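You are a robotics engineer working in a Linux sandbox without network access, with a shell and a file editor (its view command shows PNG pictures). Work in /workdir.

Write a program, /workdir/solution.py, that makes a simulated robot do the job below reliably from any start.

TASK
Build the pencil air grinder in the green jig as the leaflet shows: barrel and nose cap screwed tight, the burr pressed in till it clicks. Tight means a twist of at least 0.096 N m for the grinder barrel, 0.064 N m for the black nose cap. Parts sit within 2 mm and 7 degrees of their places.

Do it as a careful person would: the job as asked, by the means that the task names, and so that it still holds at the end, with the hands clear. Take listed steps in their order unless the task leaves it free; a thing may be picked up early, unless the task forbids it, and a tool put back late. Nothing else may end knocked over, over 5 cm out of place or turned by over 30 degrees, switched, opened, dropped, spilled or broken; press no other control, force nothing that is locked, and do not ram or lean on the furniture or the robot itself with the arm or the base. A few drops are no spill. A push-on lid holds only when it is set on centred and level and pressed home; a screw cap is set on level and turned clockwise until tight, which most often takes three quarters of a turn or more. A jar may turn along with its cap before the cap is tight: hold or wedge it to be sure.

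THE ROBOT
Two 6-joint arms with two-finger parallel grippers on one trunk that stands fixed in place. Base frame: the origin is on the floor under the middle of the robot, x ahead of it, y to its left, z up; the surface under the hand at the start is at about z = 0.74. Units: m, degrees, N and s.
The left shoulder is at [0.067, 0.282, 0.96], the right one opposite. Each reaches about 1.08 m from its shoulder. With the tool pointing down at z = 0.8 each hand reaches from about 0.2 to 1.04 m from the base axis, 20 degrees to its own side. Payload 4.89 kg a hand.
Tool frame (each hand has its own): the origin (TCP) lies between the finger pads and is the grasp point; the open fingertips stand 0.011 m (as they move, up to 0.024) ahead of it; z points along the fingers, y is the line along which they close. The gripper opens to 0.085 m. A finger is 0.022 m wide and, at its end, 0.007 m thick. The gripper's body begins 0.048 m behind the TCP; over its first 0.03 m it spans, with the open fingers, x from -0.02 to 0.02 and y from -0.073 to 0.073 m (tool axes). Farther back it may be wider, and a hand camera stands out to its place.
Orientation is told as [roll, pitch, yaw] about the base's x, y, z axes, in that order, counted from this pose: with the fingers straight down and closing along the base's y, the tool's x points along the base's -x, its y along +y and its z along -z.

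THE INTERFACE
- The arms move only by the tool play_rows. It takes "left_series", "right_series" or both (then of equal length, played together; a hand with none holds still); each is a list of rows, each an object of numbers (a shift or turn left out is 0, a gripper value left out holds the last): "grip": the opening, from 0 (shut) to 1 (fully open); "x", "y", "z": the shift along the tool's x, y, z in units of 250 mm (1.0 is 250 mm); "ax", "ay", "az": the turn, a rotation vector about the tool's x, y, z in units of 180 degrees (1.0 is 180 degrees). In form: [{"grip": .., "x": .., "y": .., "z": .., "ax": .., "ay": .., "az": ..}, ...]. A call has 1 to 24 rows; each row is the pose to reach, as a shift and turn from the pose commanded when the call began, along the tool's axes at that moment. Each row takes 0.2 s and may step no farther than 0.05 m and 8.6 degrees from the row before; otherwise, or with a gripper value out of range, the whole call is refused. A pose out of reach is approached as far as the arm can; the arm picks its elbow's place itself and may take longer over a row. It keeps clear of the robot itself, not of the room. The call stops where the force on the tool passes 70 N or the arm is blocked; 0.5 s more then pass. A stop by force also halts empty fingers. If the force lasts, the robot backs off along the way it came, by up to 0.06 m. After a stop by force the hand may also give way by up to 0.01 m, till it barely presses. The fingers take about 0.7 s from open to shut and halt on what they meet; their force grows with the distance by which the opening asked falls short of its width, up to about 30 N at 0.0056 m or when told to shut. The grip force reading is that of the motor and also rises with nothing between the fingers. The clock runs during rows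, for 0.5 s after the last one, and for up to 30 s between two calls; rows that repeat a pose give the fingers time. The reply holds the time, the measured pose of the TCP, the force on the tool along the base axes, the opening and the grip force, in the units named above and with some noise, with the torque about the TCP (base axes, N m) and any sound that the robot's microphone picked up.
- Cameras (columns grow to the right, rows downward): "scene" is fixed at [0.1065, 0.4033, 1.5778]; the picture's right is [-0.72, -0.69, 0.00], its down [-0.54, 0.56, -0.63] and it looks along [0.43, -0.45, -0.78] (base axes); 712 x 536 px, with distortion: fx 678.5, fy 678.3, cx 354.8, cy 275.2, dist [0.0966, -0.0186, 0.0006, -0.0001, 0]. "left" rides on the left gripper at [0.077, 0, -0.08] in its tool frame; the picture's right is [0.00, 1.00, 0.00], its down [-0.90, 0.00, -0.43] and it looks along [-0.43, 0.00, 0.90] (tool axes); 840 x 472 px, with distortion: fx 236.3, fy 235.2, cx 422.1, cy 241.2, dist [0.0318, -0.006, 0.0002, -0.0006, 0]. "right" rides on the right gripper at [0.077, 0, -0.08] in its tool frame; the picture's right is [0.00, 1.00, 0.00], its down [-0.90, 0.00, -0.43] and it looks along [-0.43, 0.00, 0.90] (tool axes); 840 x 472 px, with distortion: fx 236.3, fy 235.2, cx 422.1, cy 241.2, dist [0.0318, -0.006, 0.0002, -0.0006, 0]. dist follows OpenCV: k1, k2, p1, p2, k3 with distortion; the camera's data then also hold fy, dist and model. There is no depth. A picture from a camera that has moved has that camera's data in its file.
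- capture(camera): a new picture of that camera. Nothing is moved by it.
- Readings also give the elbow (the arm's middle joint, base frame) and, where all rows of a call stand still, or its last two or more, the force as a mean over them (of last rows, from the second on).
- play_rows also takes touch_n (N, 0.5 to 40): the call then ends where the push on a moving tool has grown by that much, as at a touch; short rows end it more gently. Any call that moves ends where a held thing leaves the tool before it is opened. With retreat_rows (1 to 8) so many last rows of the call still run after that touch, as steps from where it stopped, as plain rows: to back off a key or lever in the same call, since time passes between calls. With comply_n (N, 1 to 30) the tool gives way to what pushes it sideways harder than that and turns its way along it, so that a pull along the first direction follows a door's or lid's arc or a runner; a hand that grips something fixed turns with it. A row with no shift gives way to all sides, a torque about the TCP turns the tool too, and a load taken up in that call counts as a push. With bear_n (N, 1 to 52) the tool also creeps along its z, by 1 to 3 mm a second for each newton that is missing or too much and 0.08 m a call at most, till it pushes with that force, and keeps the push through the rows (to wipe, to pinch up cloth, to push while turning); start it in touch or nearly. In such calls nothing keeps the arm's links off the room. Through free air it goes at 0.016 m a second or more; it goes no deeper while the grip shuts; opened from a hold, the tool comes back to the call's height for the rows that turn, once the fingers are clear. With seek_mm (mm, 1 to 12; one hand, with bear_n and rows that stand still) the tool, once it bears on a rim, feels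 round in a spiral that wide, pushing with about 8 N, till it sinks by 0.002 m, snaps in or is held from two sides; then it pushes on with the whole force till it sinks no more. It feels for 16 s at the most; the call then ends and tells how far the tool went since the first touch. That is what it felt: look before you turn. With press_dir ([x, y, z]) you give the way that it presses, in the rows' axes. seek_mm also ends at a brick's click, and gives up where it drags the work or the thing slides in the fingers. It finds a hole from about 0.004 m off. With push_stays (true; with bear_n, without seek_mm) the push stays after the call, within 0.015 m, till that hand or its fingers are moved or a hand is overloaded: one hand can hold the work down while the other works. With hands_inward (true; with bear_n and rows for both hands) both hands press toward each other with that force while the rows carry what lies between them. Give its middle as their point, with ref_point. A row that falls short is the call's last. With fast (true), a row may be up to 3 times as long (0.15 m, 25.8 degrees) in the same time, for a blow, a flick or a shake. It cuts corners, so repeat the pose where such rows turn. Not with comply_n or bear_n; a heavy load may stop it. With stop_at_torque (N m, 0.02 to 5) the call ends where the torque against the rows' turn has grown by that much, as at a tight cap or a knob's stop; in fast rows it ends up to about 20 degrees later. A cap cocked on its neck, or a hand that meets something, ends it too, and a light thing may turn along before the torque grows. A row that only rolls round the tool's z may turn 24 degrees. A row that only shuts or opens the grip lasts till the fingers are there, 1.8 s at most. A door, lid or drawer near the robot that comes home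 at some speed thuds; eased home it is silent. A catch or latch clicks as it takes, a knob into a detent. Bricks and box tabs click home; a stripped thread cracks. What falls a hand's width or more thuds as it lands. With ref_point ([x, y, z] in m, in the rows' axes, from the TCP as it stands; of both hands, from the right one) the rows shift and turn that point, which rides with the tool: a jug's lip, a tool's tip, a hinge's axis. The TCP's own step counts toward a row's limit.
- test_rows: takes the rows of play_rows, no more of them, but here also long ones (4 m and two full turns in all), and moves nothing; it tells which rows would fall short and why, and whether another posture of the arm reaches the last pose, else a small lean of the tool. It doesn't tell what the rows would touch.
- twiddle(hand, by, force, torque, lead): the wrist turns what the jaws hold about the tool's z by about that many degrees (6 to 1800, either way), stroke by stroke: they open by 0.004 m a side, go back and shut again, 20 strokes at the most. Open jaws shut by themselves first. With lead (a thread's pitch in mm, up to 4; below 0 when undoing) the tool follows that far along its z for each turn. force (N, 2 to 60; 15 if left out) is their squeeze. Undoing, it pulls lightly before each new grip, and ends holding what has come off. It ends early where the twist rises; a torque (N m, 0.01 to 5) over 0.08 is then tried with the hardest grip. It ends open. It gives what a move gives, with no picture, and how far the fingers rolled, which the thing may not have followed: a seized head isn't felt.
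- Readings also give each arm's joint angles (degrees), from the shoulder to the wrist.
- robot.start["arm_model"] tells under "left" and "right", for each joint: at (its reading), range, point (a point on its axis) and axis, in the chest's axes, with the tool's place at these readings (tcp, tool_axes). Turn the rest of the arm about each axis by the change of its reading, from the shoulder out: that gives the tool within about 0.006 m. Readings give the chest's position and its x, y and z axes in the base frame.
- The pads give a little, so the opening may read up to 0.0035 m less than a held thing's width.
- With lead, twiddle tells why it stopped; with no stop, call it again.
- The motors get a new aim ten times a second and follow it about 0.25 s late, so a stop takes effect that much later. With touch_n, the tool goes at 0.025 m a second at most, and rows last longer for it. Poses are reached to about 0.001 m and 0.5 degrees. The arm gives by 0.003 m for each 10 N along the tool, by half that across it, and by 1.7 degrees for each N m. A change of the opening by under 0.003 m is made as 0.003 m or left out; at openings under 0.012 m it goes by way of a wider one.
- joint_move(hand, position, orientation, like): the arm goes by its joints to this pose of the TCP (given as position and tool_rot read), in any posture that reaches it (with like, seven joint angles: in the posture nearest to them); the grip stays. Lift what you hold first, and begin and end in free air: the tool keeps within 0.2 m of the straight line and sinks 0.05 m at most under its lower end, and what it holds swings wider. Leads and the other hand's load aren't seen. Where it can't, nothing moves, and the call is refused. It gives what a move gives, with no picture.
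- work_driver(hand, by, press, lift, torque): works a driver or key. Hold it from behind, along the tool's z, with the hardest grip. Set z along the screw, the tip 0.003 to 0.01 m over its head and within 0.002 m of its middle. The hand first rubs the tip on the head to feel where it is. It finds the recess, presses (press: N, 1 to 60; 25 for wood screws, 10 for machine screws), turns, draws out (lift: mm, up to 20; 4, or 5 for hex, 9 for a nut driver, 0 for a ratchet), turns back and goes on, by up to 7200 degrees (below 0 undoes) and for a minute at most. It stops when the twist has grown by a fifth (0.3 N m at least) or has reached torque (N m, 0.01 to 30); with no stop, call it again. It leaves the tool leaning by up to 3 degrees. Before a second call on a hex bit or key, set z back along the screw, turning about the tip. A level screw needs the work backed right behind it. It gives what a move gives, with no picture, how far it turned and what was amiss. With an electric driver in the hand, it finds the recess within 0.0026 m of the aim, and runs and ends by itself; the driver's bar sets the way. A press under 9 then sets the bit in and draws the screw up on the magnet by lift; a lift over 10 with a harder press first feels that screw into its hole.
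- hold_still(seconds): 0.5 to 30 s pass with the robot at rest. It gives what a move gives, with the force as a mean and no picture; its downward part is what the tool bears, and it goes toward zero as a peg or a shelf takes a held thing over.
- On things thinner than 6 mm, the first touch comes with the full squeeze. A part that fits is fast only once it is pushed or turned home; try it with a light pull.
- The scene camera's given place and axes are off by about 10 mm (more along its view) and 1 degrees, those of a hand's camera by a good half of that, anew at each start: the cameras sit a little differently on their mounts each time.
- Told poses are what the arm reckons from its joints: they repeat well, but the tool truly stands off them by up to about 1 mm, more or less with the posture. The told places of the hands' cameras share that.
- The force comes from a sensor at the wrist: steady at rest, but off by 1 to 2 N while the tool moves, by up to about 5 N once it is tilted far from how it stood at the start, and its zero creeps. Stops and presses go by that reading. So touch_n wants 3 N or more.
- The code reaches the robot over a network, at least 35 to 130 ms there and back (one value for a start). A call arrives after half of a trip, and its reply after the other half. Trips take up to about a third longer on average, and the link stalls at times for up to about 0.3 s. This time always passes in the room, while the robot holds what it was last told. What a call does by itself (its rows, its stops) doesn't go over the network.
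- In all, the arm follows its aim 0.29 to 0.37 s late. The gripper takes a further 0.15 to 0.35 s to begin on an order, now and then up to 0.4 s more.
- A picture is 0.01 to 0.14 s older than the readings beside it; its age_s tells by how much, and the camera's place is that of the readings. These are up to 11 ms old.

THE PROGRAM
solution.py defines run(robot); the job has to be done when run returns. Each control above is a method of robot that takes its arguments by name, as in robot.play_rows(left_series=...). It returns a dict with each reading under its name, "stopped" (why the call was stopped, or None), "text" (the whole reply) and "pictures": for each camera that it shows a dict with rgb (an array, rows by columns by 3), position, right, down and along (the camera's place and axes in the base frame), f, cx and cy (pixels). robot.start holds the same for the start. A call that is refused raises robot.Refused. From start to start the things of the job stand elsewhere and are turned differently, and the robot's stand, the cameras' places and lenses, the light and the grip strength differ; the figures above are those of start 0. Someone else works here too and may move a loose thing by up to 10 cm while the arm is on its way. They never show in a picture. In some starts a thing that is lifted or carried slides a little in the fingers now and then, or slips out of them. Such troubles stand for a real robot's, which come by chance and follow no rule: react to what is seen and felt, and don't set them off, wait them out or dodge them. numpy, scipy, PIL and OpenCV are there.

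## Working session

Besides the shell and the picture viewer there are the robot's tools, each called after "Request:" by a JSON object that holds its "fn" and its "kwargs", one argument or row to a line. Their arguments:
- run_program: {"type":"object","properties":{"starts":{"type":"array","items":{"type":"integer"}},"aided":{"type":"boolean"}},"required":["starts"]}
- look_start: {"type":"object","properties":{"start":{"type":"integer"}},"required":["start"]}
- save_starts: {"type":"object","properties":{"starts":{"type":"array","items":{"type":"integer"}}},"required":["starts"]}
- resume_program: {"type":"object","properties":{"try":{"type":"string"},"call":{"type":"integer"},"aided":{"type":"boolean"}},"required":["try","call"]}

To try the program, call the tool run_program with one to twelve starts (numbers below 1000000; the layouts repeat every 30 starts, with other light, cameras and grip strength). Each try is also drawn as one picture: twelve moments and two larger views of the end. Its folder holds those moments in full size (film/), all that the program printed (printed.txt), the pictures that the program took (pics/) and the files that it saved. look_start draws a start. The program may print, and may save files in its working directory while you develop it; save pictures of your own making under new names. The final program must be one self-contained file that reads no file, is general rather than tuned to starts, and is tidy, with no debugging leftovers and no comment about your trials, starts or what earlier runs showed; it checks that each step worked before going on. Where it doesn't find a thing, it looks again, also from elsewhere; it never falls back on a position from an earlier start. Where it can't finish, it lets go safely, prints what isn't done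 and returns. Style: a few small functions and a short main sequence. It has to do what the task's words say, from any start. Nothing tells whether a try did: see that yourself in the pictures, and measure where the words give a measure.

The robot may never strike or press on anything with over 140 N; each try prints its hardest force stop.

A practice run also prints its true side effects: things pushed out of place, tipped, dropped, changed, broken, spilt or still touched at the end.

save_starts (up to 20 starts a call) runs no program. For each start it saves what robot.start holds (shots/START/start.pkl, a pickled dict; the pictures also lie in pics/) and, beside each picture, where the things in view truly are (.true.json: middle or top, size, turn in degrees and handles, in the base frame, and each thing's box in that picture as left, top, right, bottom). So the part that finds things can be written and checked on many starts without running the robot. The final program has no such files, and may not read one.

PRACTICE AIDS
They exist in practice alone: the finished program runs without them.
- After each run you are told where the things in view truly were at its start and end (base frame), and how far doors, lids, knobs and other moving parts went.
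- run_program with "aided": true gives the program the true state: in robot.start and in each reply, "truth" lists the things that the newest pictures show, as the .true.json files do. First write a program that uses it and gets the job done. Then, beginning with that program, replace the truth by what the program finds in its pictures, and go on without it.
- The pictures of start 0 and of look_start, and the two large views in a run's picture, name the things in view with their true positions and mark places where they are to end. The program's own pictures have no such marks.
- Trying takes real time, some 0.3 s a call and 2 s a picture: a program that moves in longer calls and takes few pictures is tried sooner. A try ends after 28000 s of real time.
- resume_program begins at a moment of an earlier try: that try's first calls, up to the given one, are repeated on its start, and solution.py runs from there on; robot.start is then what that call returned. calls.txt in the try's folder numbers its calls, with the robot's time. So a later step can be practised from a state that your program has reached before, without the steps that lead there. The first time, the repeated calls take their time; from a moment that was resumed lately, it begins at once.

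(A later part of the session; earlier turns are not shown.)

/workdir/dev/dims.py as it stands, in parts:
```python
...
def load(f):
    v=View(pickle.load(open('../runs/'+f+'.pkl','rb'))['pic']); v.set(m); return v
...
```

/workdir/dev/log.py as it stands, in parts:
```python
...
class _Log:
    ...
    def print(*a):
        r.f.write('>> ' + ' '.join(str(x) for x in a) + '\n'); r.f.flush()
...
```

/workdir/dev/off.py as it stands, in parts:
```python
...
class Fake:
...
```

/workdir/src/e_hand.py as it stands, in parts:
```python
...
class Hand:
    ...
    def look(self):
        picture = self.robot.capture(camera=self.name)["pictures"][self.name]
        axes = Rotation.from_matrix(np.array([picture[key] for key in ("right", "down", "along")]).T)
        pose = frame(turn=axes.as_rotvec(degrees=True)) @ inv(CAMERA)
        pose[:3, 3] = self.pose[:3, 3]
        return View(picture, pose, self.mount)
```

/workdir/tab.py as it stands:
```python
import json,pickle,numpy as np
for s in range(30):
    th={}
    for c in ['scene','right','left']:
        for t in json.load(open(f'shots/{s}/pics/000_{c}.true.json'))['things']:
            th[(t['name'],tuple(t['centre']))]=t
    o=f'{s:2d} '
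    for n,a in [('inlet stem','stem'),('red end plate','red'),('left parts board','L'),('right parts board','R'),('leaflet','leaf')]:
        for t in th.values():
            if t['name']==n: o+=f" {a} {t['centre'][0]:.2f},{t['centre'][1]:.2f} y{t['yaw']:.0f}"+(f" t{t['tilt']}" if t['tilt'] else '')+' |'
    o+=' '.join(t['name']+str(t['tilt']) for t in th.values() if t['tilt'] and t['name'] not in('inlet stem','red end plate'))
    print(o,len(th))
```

```bash
cd /workdir && python tab.py; python -c "
import json
for t in json.load(open('shots/14/pics/000_scene.true.json'))['things']: print(t)
" | head -8; cat runs/007_start0/trace.txt | sed -n 1,40p | cut -c1-260
```

```text
 0  stem 0.54,0.07 y-69 | red 0.65,0.06 y-12 | L 0.51,0.23 y-58 | R 0.46,-0.09 y-108 | leaf 0.85,-0.04 y-86 | 15
 1  stem 0.70,0.10 y20 | red 0.70,0.29 y-155 | L 0.50,0.13 y-85 | R 0.67,-0.21 y-74 | leaf 0.90,0.04 y-80 | 15
 2  stem 0.71,0.01 y-149 | red 0.58,-0.02 y131 | L 0.63,0.15 y-127 | R 0.55,-0.23 y-90 | leaf 0.89,-0.09 y-89 | 15
 3  stem 0.68,0.09 y101 | red 0.49,0.14 y135 | L 0.60,0.21 y-99 | R 0.55,-0.19 y-93 | leaf 0.87,-0.02 y-100 | 15
 4  stem 0.74,-0.19 y97 | red 0.49,0.10 y69 | L 0.51,0.18 y-54 | R 0.53,-0.14 y-101 | 14
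 5  stem 0.82,-0.22 y147 | red 0.61,0.04 y155 | L 0.75,0.21 y-86 | R 0.66,-0.19 y-82 | leaf 0.97,0.05 y-103 | 15
 6  stem 0.61,-0.17 y80 t95 | red 0.66,0.30 y172 | L 0.50,0.22 y-114 | R 0.50,-0.19 y-94 | leaf 0.75,-0.07 y-90 | 15
 7  stem 0.72,-0.05 y57 t95 | red 0.83,0.12 y72 | L 0.61,0.14 y-63 | R 0.77,-0.18 y-122 | 14
 8  stem 0.70,0.09 y58 | red 0.53,-0.03 y-8 | L 0.64,0.22 y-123 | R 0.48,-0.17 y-62 | leaf 0.87,-0.09 y-97 | 15
 9  stem 0.75,-0.32 y-171 | red 0.62,0.20 y-4 | L 0.57,0.12 y-119 | R 0.60,-0.23 y-105 | leaf 0.98,0.04 y-88 | 15
10  stem 0.60,0.01 y-116 | red 0.52,0.18 y-23 | L 0.62,0.17 y-83 | R 0.62,-0.21 y-81 | leaf 0.82,-0.01 y-90 | 15
11  stem 0.68,0.11 y106 | red 0.87,-0.01 y10 | L 0.75,0.24 y-60 | R 0.66,-0.18 y-124 | leaf 1.01,-0.01 y-86 | 15
12  stem 0.65,-0.04 y141 | red 0.53,0.04 y149 | L 0.53,0.19 y-124 | R 0.59,-0.21 y-95 | leaf 0.85,0.05 y-76 | 15
13  stem 0.47,0.04 y-83 | red 0.58,0.12 y66 | L 0.58,0.26 y-95 | R 0.61,-0.20 y-91 | leaf 0.86,0.06 y-97 | 15
14  stem 0.74,-0.12 y72 t94 | red 0.70,0.04 y-122 t52 | L 0.60,0.17 y-88 | R 0.67,-0.21 y-76 | 14
15  stem 0.75,0.13 y-91 t79 | red 0.81,0.34 y137 | L 0.72,0.23 y-82 | R 0.72,-0.18 y-101 | 14
16  stem 0.67,-0.03 y-50 | red 0.73,0.16 y61 | L 0.58,0.14 y-108 | R 0.70,-0.25 y-104 | leaf 0.87,0.07 y-88 | 15
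17  stem 0.55,0.07 y160 | red 0.46,-0.02 y23 | L 0.42,0.24 y-121 | R 0.47,-0.20 y-53 | leaf 0.83,-0.01 y-94 | 15
18  stem 0.56,-0.21 y78 | red 0.71,0.08 y68 | L 0.56,0.20 y-66 | R 0.69,-0.20 y-86 | 14
19  stem 0.47,-0.22 y-122 | red 0.64,0.09 y1 | L 0.42,-0.00 y-129 | R 0.56,-0.27 y-88 | leaf 0.80,-0.07 y-86 | 15
20  stem 0.64,-0.16 y-137 | red 0.75,-0.05 y57 | L 0.70,0.25 y-91 | R 0.57,-0.21 y-99 | leaf 0.92,-0.02 y-78 | 15
21  stem 0.72,-0.22 y123 | red 0.62,0.36 y-37 | L 0.54,0.21 y-105 | R 0.60,-0.15 y-63 | leaf 0.86,0.15 y-97 | 15
22  stem 0.49,-0.04 y-153 | red 0.55,0.05 y79 | L 0.59,0.23 y-120 | R 0.55,-0.17 y-90 | leaf 0.86,0.03 y-108 | 15
23  stem 0.52,-0.17 y174 | red 0.59,0.00 y-37 | L 0.52,0.18 y-118 | R 0.61,-0.14 y-87 | leaf 0.84,0.12 y-93 | 15
24  stem 0.68,-0.20 y-152 | red 0.52,-0.04 y-56 | L 0.64,0.22 y-119 | R 0.48,-0.23 y-83 | leaf 0.85,-0.14 y-88 | 15
25  stem 0.54,-0.10 y170 | red 0.50,0.09 y38 | L 0.58,0.21 y-97 | R 0.53,-0.26 y-58 | leaf 0.83,0.04 y-78 | 15
26  stem 0.51,-0.20 y35 | red 0.49,0.22 y37 | L 0.52,0.07 y-58 | R 0.60,-0.24 y-91 | leaf 0.81,-0.01 y-96 | 15
27  stem 0.84,-0.03 y-94 t95 | red 0.82,0.16 y153 | L 0.67,0.15 y-71 | R 0.68,-0.22 y-120 | 14
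28  stem 0.64,-0.14 y-161 | red 0.71,-0.08 y-166 | L 0.51,0.15 y-126 | R 0.56,-0.20 y-107 | leaf 0.88,-0.06 y-94 | 15
29  stem 0.60,0.01 y-109 | red 0.65,-0.11 y-32 | L 0.70,0.13 y-74 | R 0.56,-0.25 y-87 | 14
{'name': 'inlet stem', 'centre': [0.744, -0.121, 0.75], 'size': [0.021, 0.021, 0.064], 'yaw': 72.0, 'tilt': 94, 'foot_top_z': [0.733, 0.767], 'box': [259, 291, 297, 309]}
{'name': 'green seal', 'centre': [0.568, 0.224, 0.763], 'size': [0.021, 0.02, 0.004], 'yaw': -88.0, 'tilt': 0, 'foot_top_z': [0.761, 0.765], 'box': [378, 483, 397, 502]}
{'name': 'ribbed throttle sleeve', 'centre': [0.63, 0.171, 0.771], 'size': [0.022, 0.021, 0.02], 'yaw': -88.0, 'tilt': 0, 'foot_top_z': [0.761, 0.781], 'box': [328, 435, 347, 460]}
{'name': 'green seal', 'centre': [0.572, 0.114, 0.763], 'size': [0.021, 0.02, 0.004], 'yaw': -88.0, 'tilt': 0, 'foot_top_z': [0.761, 0.765], 'box': [376, 408, 392, 423]}
{'name': 'red end plate', 'centre': [0.703, 0.041, 0.747], 'size': [0.016, 0.016, 0.014], 'yaw': -122.0, 'tilt': 52, 'foot_top_z': [0.735, 0.759], 'box': [286, 371, 298, 383]}
{'name': 'vaned rotor', 'centre': [0.632, 0.116, 0.793], 'size': [0.011, 0.011, 0.076], 'yaw': -88.0, 'tilt': 0, 'foot_top_z': [0.755, 0.831], 'box': [334, 378, 343, 419]}
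{'name': 'brass liner', 'centre': [0.628, 0.226, 0.775], 'size': [0.016, 0.015, 0.028], 'yaw': -88.0, 'tilt': 0, 'foot_top_z': [0.761, 0.789], 'box': [329, 473, 343, 499]}
{'name': 'blue-sealed bearing', 'centre': [0.628, -0.164, 0.765], 'size': [0.016, 0.015, 0.008], 'yaw': -76.0, 'tilt': 0, 'foot_top_z': [0.761, 0.769], 'box': [346, 272, 356, 282]}
#1  right_=8 t2.4 r [674.7, 23.9, 914.2] [-0.1, 0.0, 0.0] F[-0.3, -0.4, 0.6] T[0.05, -0.05, 0.0] w85.1 g0.1 
#2  right_=2 t3.5 r [674.8, 24.1, 913.9] [0.0, 0.0, 0.0] F[0.0, -0.2, 0.3] T[0.03, -0.02, 0.0] w85.1 g0.0 
#3 capture camera=right  
#4  right_=12 t6.8 r [611.8, 99.5, 869.2] [0.2, 0.2, 80.1] F[0.4, -0.1, -0.1] T[0.01, 0.03, 0.02] w85.1 g0.0 
#5  right_=2 t7.9 r [611.9, 99.4, 869.3] [0.2, 0.1, 80.0] F[0.1, -0.3, -0.1] T[0.03, 0.0, 0.01] w85.1 g0.0 
#6 capture camera=right  
#7  right_=3 t9.5 r [597.9, 24.0, 843.5] [0.2, 0.1, 80.0] F[0.0, 0.4, 0.1] T[-0.06, 0.01, 0.01] w85.1 g0.1 
#8  right_=2 t10.7 r [597.9, 24.0, 843.5] [0.2, 0.1, 80.0] F[0.0, 0.4, 0.1] T[-0.05, 0.0, 0.02] w85.1 g0.2 
#9 capture camera=right  
#10  right_=11 t13.7 r [597.9, 24.0, 843.6] [0.1, 0.1, 0.1] F[0.3, 0.2, -0.1] T[-0.01, 0.03, -0.01] w85.1 g0.2 
#11  right_=2 t14.8 r [597.9, 24.0, 843.5] [0.1, 0.1, 0.2] F[0.2, 0.0, 0.0] T[0.01, 0.02, -0.01] w85.1 g0.0 
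#12 capture camera=right  
#13  right_=12 t18.1 r [598.0, 24.0, 843.6] [0.0, 0.1, -80.2] F[0.3, 0.1, 0.1] T[0.0, 0.03, 0.01] w85.1 g0.2 
#14  right_=2 t19.3 r [598.0, 24.0, 843.6] [0.0, 0.1, -80.2] F[0.2, 0.2, 0.1] T[-0.02, 0.02, 0.01] w85.1 g0.0 
#15 capture camera=right  
#16  right_=3 t20.7 r [611.3, -52.3, 868.7] [0.0, 0.2, -80.2] F[0.0, 0.3, -0.1] T[-0.05, 0.01, 0.0] w85.1 g0.1 
#17  right_=2 t21.9 r [611.3, -51.7, 868.7] [0.0, 0.1, -80.2] F[-0.1, 0.2, 0.0] T[-0.03, 0.0, -0.01] w85.1 g0.1 
#18 capture camera=right  
>> calib [ 3.31 -3.32 -5.98 -0.3   1.02  0.32 -0.07  0.78  0.05] 0.7516168883974302 [597.93  24.78 740.  ]
#19  right_=12 t25.5 r [598.1, 24.3, 863.4] [-0.3, 0.0, -0.1] F[0.1, -0.2, 0.2] T[0.03, -0.01, 0.01] w20.5 g0.0 
#20  right_=3 t26.8 r [597.5, 24.6, 797.6] [-0.3, 0.0, -0.2] F[0.1, -0.3, 0.2] T[0.04, 0.0, 0.02] w20.5 g0.0 
#21  right_=13 touch_=3 t29.7 r [598.1, 24.9, 794.3] [-0.2, 0.0, -0.2] F[0.4, -0.1, 0.6] T[0.01, 0.01, 0.02] w20.5 g0.2 stopped in row 11 (right hand): touch
>> dz 0.30014621621296556
#22  right_=5 t31.4 r [597.5, 24.0, 963.3] [0.0, 0.1, 0.2] F[0.3, 0.0, -0.3] T[-0.01, 0.06, -0.01] w85.1 g0.0 
#23  right_=11 t34.4 r [451.1, -351.3, 1022.1] [0.2, 0.0, 0.2] F[0.6, 0.1, 0.0] T[-0.02, 0.09, 0.0] w85.1 g0.1 
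#24  left_s=9 t37.0 l [675.1, 23.8, 913.6] [0.0, 0.0, 0.0] F[-0.4, 0.6, 0.0] T[-0.09, -0.06, 0.0] w85.1 g0.0 
#25  left_s=2 t38.2 l [675.2, 24.0, 913.6] [0.0, 0.0, 0.0] F[-0.3, 0.5, 0.2] T[-0.07, -0.04, 0.0] w85.1 g0.1 
#26 capture camera=left  
#27  left_s=12 t41.5 l [611.5, 99.1, 869.3] [-0.2, 0.1, 80.0] F[-0.1, 0.4, -0.2] T[-0.05, -0.03, 0.0] w85.1 g0.0 
#28  left_s=2 t42.6 l [611.5, 99.0, 869.2] [-0.2, 0.1, 79.9] F[0.4, 0.4, 0.1] T[-0.05, 0.04, 0.0] w85.1 g0.0 
#29 capture camera=left  
#30  left_s=3 t44.0 l [597.5, 23.3, 843.5] [-0.2, 0.0, 79.9] F[-0.5, 0.2, 1.2] T[-0.01, -0.07, 0.0] w85.1 g0.0 
#31  left_s=2 t45.2 l [597.7, 23.5, 843.7] [-0.2, 0.1, 79.9] F[-0.1, 0.3, 1.0] T[-0.03, -0.02, -0.01] w85.1 g0.2 
#32 capture camera=left  
#33  left_s=11 t48.3 l [597.8, 23.5, 843.9] [-0.3, 0.0, 0.1] F[-0.8, 1.2, 0.8] T[-0.15, -0.11, -0.01] w85.1 g0.1 
#34  left_s=2 t49.4 l [597.7, 23.4, 843.9] [-0.3, 0.0, 0.2] F[-0.8, 1.1, 0.9] T[-0.14, -0.11, -0.01] w85.1 g0.1 
#35 capture camera=left  
#36  left_s=12 t52.7 l [598.5, 24.1, 844.5] [-0.1, -0.2, -79.8] F[0.0, 0.8, 0.1] T[-0.11, 0.0, 0.0] w85.1 g0.1 
#37  left_s=2 t53.8 l [598.5, 24.1, 844.5] [-0.1, -0.2, -79.7] F[-0.1, 0.9, 0.3] T[-0.14, -0.01, -0.01] w85.1 g0.0 
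#38 capture camera=left  
```

```bash
cd /workdir && python -c "
import cv2,numpy as np,pickle
ims=[]
for s in [1,2,3,6,7,14,15,27,9]:
    st=pickle.load(open(f'shots/{s}/start.pkl','rb'))
    im=st['pictures']['scene']['rgb'][...,::-1].copy(); im=cv2.resize(im,(534,402),interpolation=cv2.INTER_AREA); cv2.putText(im,str(s),(5,20),0,.7,(0,255,255),2); ims.append(im)
cv2.imwrite('pics/a.png',np.vstack([np.hstack(ims[i:i+3]) for i in (0,3,6)]))
"
```

```text
(no output)
```

View /workdir/pics/a.png

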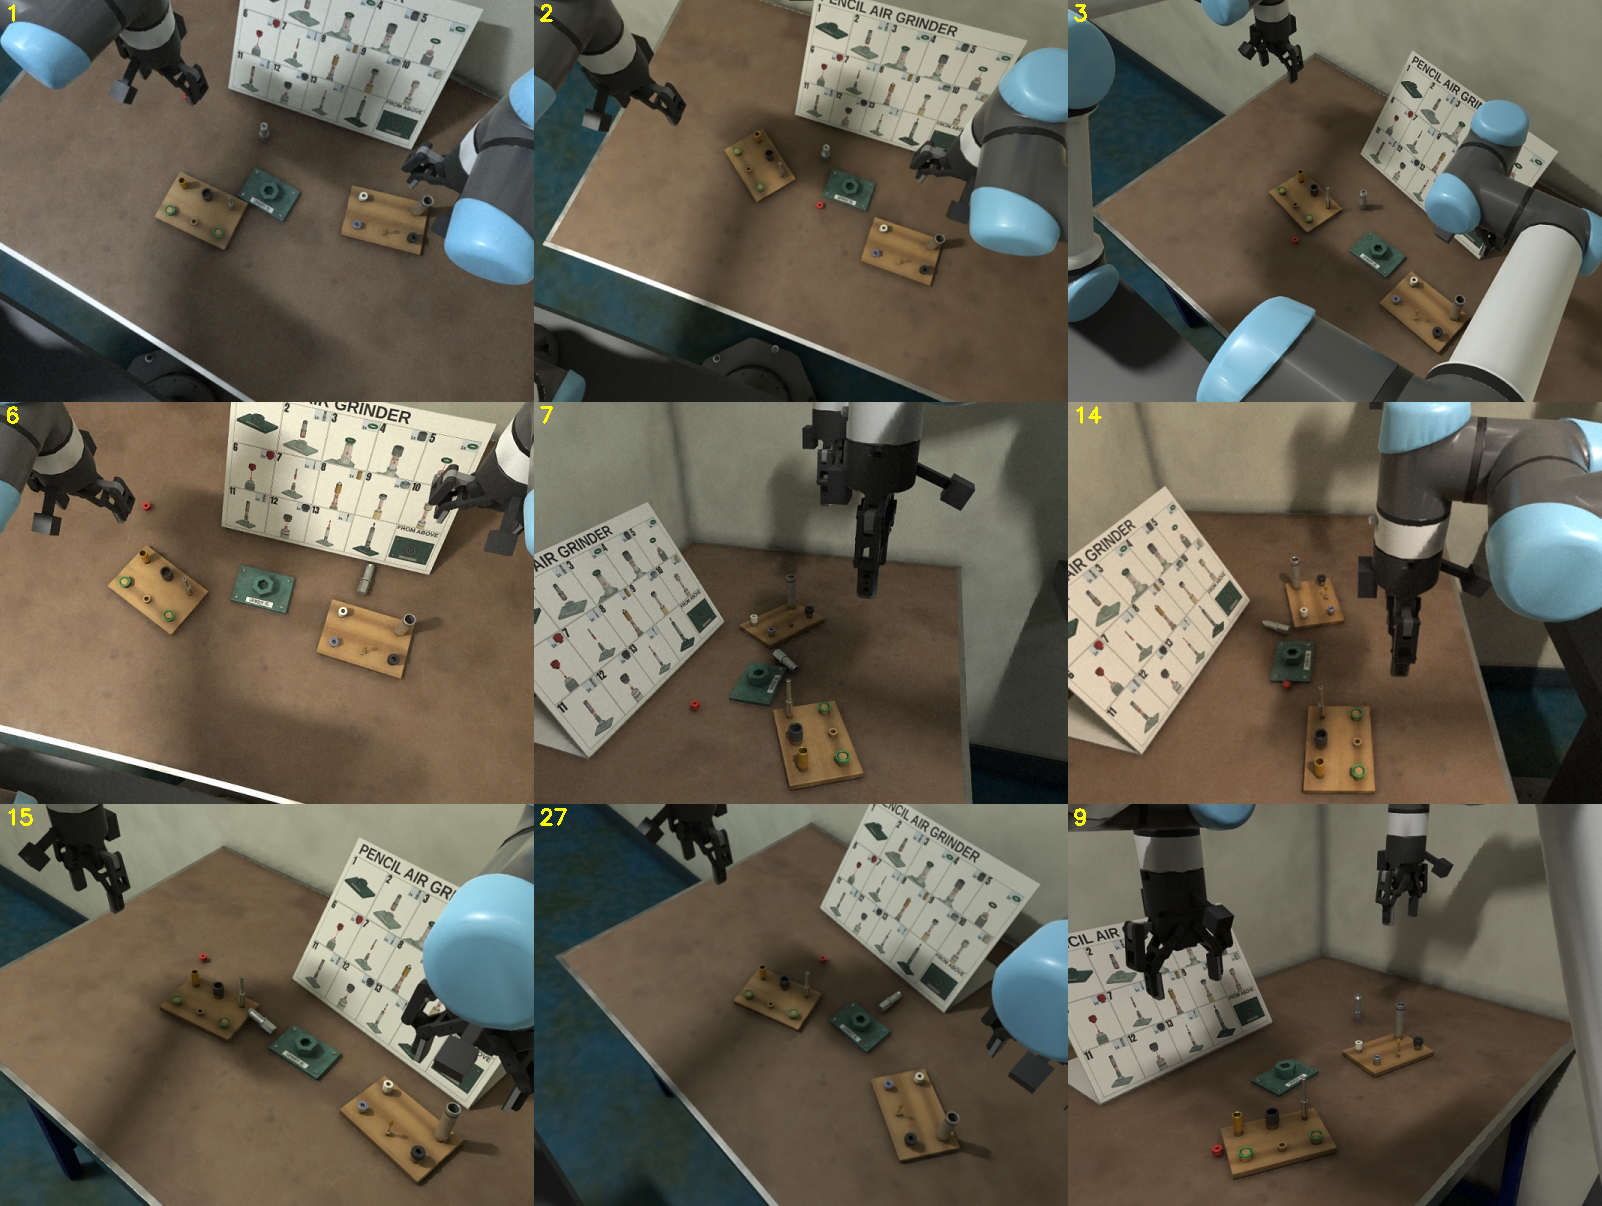

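```bash
cd /workdir && cat dev/cal2.py | head -50; python -c "
import pickle,numpy as np
st=pickle.load(open('shots/0/start.pkl','rb'))
print(st.keys())
m=st['arm_model']['left']
for k,v in m.items():
    if k=='joints':
        for j in v: print(j)
    else: print(k,v)
for s in range(30):
    st=pickle.load(open(f'shots/{s}/start.pkl','rb')); p=st['pictures']['left']
    print(s,st['left_position'],st['right_position'],st['left_tool_rot'],st['chest position'],p['f'],p['rgb'].shape, st['arm_model']['left']['joints'][0]['point'])
" | head -32
```

```text
from off import *
V=views_of('007'); ks=sorted(V); parts=leaflet_parts()
R=[V[k] for k in ks[:6]]; L=[V[k] for k in ks[6:12]]
Lb=frame((506.2,224.9,740),(0,0,-58.3+90)); Rb=frame((463,-88.7,740),(0,0,-18))
tests={'left':[(0,48,52,(544,66,740)),(1,73,78,(452,257,761)),(2,98,103,(532,241,761)),(3,123,None,(510,163,761)),(4,146,None,(653,56,740))],'right':[(7,215,None,(451,-27,761)),(8,240,None,(508,-46,761)),(9,265,None,(475,-150,761)),(10,296,None,(417,-132,761))]}
lab=lambda e:prism(rectangle(5.25,26.15,-28.7),8.3,8.3,e,1)
plate=lambda e:prism(rectangle(37.3,54.5),8,8,e,4)
sock=lambda e:prism(hexagon(9),29,29,e,2)
scr=lambda e:np.vstack([circle(3.2,9.7,i*28.2,j*45.2) for i in(-1,1) for j in(-1,1)])
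def ev(name,m):
    o=[]
    for i,a,b,c in tests[name]:
        b=ks[ks.index(a)+1]; vs=[V[a],V[b]]
        for v in vs: v.mount=m
        x,q=fit(vs,parts[i].outline,lambda x,_:frame(c)@shift(*x),[3,3,3]); o.append(x)
    return np.mean(o,0),np.std(o,0)
for name,views in(('right',R),('left',L)):
    print(name,'BA',*ev(name,M0[name]))
    for nm,fs,sw in [('label',[lab],1),('label fixed',[lab],0),('label+screws',[lab,scr],1),('all',[lab,plate,sock],1),('all fixed',[lab,plate,sock],0),('all+scr',[lab,plate,sock,scr],1)]:
        jig=frame((598,24.6,740))
        def place(v,view):
            view.mount=M0[name]@frame(v[:3],v[3:6])
            return jig@frame((v[6],v[7],0),(0,0,v[8]))@shift(-28.7*(nm=='label'))@np.diag([1+v[9],1+v[10],1,1])@shift(28.7*(nm=='label'))
        v,q=fit(views,lambda e:np.vstack([f(e) for f in fs]),place,[60]*3+[7]*3+[8,8,5]+[.05 if sw else 1e-5]*2,(3,2,1.5,1.5,1.5))
        place(v,views[0]); print('  ',nm,v[:9],v[9:]*100,round(q,2),*ev(name,views[0].mount))
dict_keys(['stopped', 'text', 'time', 'left_position', 'left_tool_rot', 'left_ft_force', 'left_wrist_torque', 'left_grip_width', 'left_grasp_force', 'left_joint angles', 'left_elbow', 'right_position', 'right_tool_rot', 'right_ft_force', 'right_wrist_torque', 'right_grip_width', 'right_grasp_force', 'right_joint angles', 'right_elbow', 'chest position', 'chest axes', 'pictures', 'arm_model'])
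at [-2.97, 1.67, 0.0, 100.24, 101.92, 90.0, -2.99]
range [[-170.0, 170.0], [-95.0, 112.0], [0.0, 0.0], [2.0, 164.0], [-66.0, 273.0], [-170.0, 170.0], [-175.0, 175.0]]
point [[0.06, 0.42, 0.0], [0.0672, 0.2822, 0.0], [0.0672, 0.2822, 0.0], [0.0727, 0.4137, 0.4248], [0.4558, 0.4335, 0.3439], [0.4624, 0.3067, 0.3439], [0.5623, 0.3119, 0.2439]]
axis [[0.0, 0.0, -1.0], [-0.0518, 0.9987, 0.0], [0.0, 0.0, 0.0], [-0.0518, 0.9987, 0.0], [0.0518, -0.9987, 0.0], [0.9987, 0.0518, 0.0002], [-0.0002, 0.0, 1.0]]
slides [False, False, False, False, False, False, False]
tcp [0.5623, 0.3119, 0.1019]
tool_axes [[-1.0, 0.0003, -0.0002], [0.0003, 1.0, 0.0], [0.0002, 0.0, -1.0]]Traceback (most recent call last):
  File "<string>", line 12, in <module>
    print(s,st['left_position'],st['right_position'],st['left_tool_rot'],st['chest position'],p['f'],p['rgb'].shape, st['arm_model']['left']['joints'][0]['point'])
                                                                                                                     ~~~~~~~~~~~~~~~~~~~~~~~^^^^^^^^^^
KeyError: 'joints'
```

```bash
cd /workdir && python -c "
import pickle,numpy as np
for s in range(0,30,3):
    st=pickle.load(open(f'shots/{s}/start.pkl','rb')); p=st['pictures']['left']
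    print(s,st['left_position'],st['right_position'],st['left_tool_rot'],st['chest position'],p['f'],p['rgb'].shape, st['arm_model']['left']['point'][0], st['arm_model']['right']['point'][4:])
"; cat dev/col.py | head -30; grep -n "joints allow" -r runs/007_start0/*.txt | head -2; python -c "
import pickle
l=pickle.load(open('/workdir/runs/008_start0/log.pkl','rb')); print(l[2][2]['text']); print(l[2][2].keys())"
```

```text
0 [0.5622, 0.3118, 1.062] [0.5301, -0.1823, 1.0321] [0.0, 0.0, 0.0] [0.0, -0.0, 0.9599] 236.3 (472, 840, 3) [0.06, 0.42, 0.0] [[0.459, -0.3274, 0.3141], [0.4324, -0.2032, 0.3141], [0.5301, -0.1823, 0.2141]]
3 [0.7111, 0.3845, 0.9917] [0.5948, -0.2033, 1.0054] [0.0, 0.0, -0.1] [-0.0001, 0.0, 0.9603] 236.3 (472, 840, 3) [0.06, 0.42, 0.0] [[0.5154, -0.3439, 0.2877], [0.4964, -0.2183, 0.2877], [0.5951, -0.2033, 0.1876]]
6 [0.5275, 0.2861, 0.9852] [0.6004, -0.2586, 1.0654] [0.0, 0.0, 0.0] [0.0, -0.0002, 0.9601] 236.3 (472, 840, 3) [0.06, 0.42, 0.0] [[0.5069, -0.3906, 0.3473], [0.5005, -0.2638, 0.3473], [0.6004, -0.2587, 0.2473]]
9 [0.6625, 0.1873, 1.0136] [0.6309, -0.2978, 1.0209] [0.0, 0.0, -0.1] [-0.0, 0.0001, 0.96] 236.3 (472, 840, 3) [0.06, 0.42, 0.0] [[0.5283, -0.4226, 0.3029], [0.531, -0.2956, 0.3029], [0.631, -0.2977, 0.2029]]
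12 [0.5539, 0.2932, 1.0052] [0.5534, -0.2466, 1.0513] [0.0, 0.0, 0.0] [-0.0001, 0.0, 0.9601] 236.3 (472, 840, 3) [0.06, 0.42, 0.0] [[0.4637, -0.381, 0.3334], [0.4537, -0.2544, 0.3334], [0.5534, -0.2466, 0.2335]]
15 [0.6165, 0.364, 0.9955] [0.5979, -0.2581, 1.0675] [0.0, 0.0, 0.0] [-0.0001, 0.0, 0.96] 236.3 (472, 840, 3) [0.06, 0.42, 0.0] [[0.5044, -0.39, 0.3496], [0.4978, -0.2632, 0.3496], [0.5977, -0.258, 0.2495]]
18 [0.5175, 0.218, 1.0878] [0.6511, -0.3036, 1.0344] [-0.1, -0.1, 0.1] [-0.0001, -0.0, 0.9599] 236.3 (472, 840, 3) [0.06, 0.42, 0.0] [[0.5479, -0.4276, 0.3166], [0.5518, -0.3007, 0.3166], [0.6515, -0.3038, 0.2164]]
21 [0.6353, 0.2239, 1.0431] [0.5977, -0.282, 1.0348] [0.0, 0.0, 0.0] [-0.0001, -0.0001, 0.96] 236.3 (472, 840, 3) [0.06, 0.42, 0.0] [[0.4985, -0.4096, 0.3169], [0.4975, -0.2826, 0.3169], [0.5975, -0.2819, 0.2169]]
24 [0.6237, 0.2374, 1.0726] [0.5554, -0.2504, 1.0911] [-0.1, 0.0, 0.0] [-0.0, -0.0, 0.9602] 236.3 (472, 840, 3) [0.06, 0.42, 0.0] [[0.4647, -0.3841, 0.3731], [0.4557, -0.2574, 0.3731], [0.5553, -0.2504, 0.273]]
27 [0.6321, 0.287, 1.0328] [0.6381, -0.3368, 1.091] [0.0, 0.0, 0.1] [-0.0001, -0.0, 0.9599] 236.3 (472, 840, 3) [0.06, 0.42, 0.0] [[0.5273, -0.4548, 0.373], [0.5386, -0.3283, 0.373], [0.6382, -0.3372, 0.2729]]
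from vis0 import *
X,Y=np.meshgrid(np.arange(1.0,.25,-.002),np.arange(.45,-.45,-.002),indexing='ij')
rows=[]
for s,h in [(1,'left'),(7,'right'),(11,'left'),(14,'left'),(15,'left'),(27,'right'),(19,'left'),(9,'right')]:
    v=View(pickle.load(open(f'../shots/{s}/start.pkl','rb'))['pictures'][h])
    u=v.proj(np.stack([X,Y,0*X+.748],-1)).astype(np.float32)
    im=cv2.remap(v.pic['rgb'],u[...,0],u[...,1],cv2.INTER_LINEAR); ok=im.sum(2)>0
    L=np.log(cv2.GaussianBlur(im.astype(np.float32),(0,0),.7)+4)
    F=np.stack([L[...,0]-L[...,1],L[...,1]-L[...,2],L.mean(2)],-1)
    med=np.median(F[ok&(X<.75)],0); print(s,med)
    F-=med
    c=np.stack([128-F[...,1]*300,128-F[...,0]*150+F[...,1]*100,128+F[...,0]*300+F[...,1]*100],-1).clip(0,255).astype(np.uint8)
    rows.append(np.vstack([im[...,::-1],c]))
cv2.imwrite('../pics/a.png',np.vstack([np.hstack(rows[:4]),np.hstack(rows[4:])]))
time: 2.5
left_position: [0.5622, 0.3118, 1.062]
left_tool_rot: [0.0, 0.0, 0.0]
left_ft_force: [0.1, 0.4, 0.2]
left_mean force: [0.12, 0.23, 0.21]
left_wrist_torque: [-0.05, 0.02, 0.0]
left_grip_width: 0.0851
left_grasp_force: 0.0
left_joint angles: [-3.0, 1.7, 0.0, 100.2, 101.9, 90.0, -3.0]
left_elbow: [0.073, 0.414, 1.385]
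right_position: [0.4997, -0.2005, 0.9243]
right_tool_rot: [0.0, 0.0, 0.0]
right_ft_force: [0.1, 0.2, 0.5]
right_mean force: [0.08, 0.22, 0.49]
right_wrist_torque: [-0.02, 0.03, 0.01]
right_grip_width: 0.0851
right_grasp_force: 0.0
right_joint angles: [10.7, 6.2, 0.0, 117.3, 123.5, 90.0, 10.7]
right_elbow: [0.1038, -0.4052, 1.3831]
right joints allow a turn about the tool's z of: [160.0, -180.0]
chest position: [0.0, -0.0, 0.9599]
chest axes: [[1.0, 0.0, 0.0], [0.0, 1.0, 0.0], [0.0, 0.0, 1.0]]
dict_keys(['stopped', 'text', 'time', 'left_position', 'left_tool_rot', 'left_ft_force', 'left_mean force', 'left_wrist_torque', 'left_grip_width', 'left_grasp_force', 'left_joint angles', 'left_elbow', 'right_position', 'right_tool_rot', 'right_ft_force', 'right_mean force', 'right_wrist_torque', 'right_grip_width', 'right_grasp_force', 'right_joint angles', 'right_elbow', "right joints allow a turn about the tool's z of", 'chest position', 'chest axes', 'truth', 'pictures'])
```

```bash
cd /workdir && cat > dev/col2.py <<'E'
from off import *
ims=[];tot=0
for s in range(30):
    st=pickle.load(open(f'/workdir/shots/{s}/start.pkl','rb')); f=Fake(st); f.r=st
    for n in('left','right'):
        h=Hand(f,n); v=h.look()
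        L=np.log(v.rgb); a=L[...,0]-L[...,1]; b=L[...,1]-L[...,2]; ok=v.rgb.mean(2)>.35
        H=np.histogram2d(b[ok],a[ok],bins=(100,150),range=((-1,1),(-1.5,1.5)))[0]; tot=tot+H
        if s<15: 
            im=(np.log1p(H)*28).clip(0,255).astype(np.uint8)[::-1].copy(); im[50,::3]=255; im[::3,75]=255; im[0]=255; im[:,0]=255; ims.append(im)
top=np.vstack([np.hstack(ims[i:i+6]) for i in range(0,30,6)])
im=cv2.resize((np.log1p(tot)*19).clip(0,255).astype(np.uint8)[::-1],(900,600),interpolation=cv2.INTER_NEAREST); im[::30,::4]=200; im[::4,::30]=200; im[300]=255; im[:,450]=255
cv2.imwrite('/workdir/pics/a.png',np.vstack([top,im]))
E
cd dev && python col2.py
```

```text
(no output)
```

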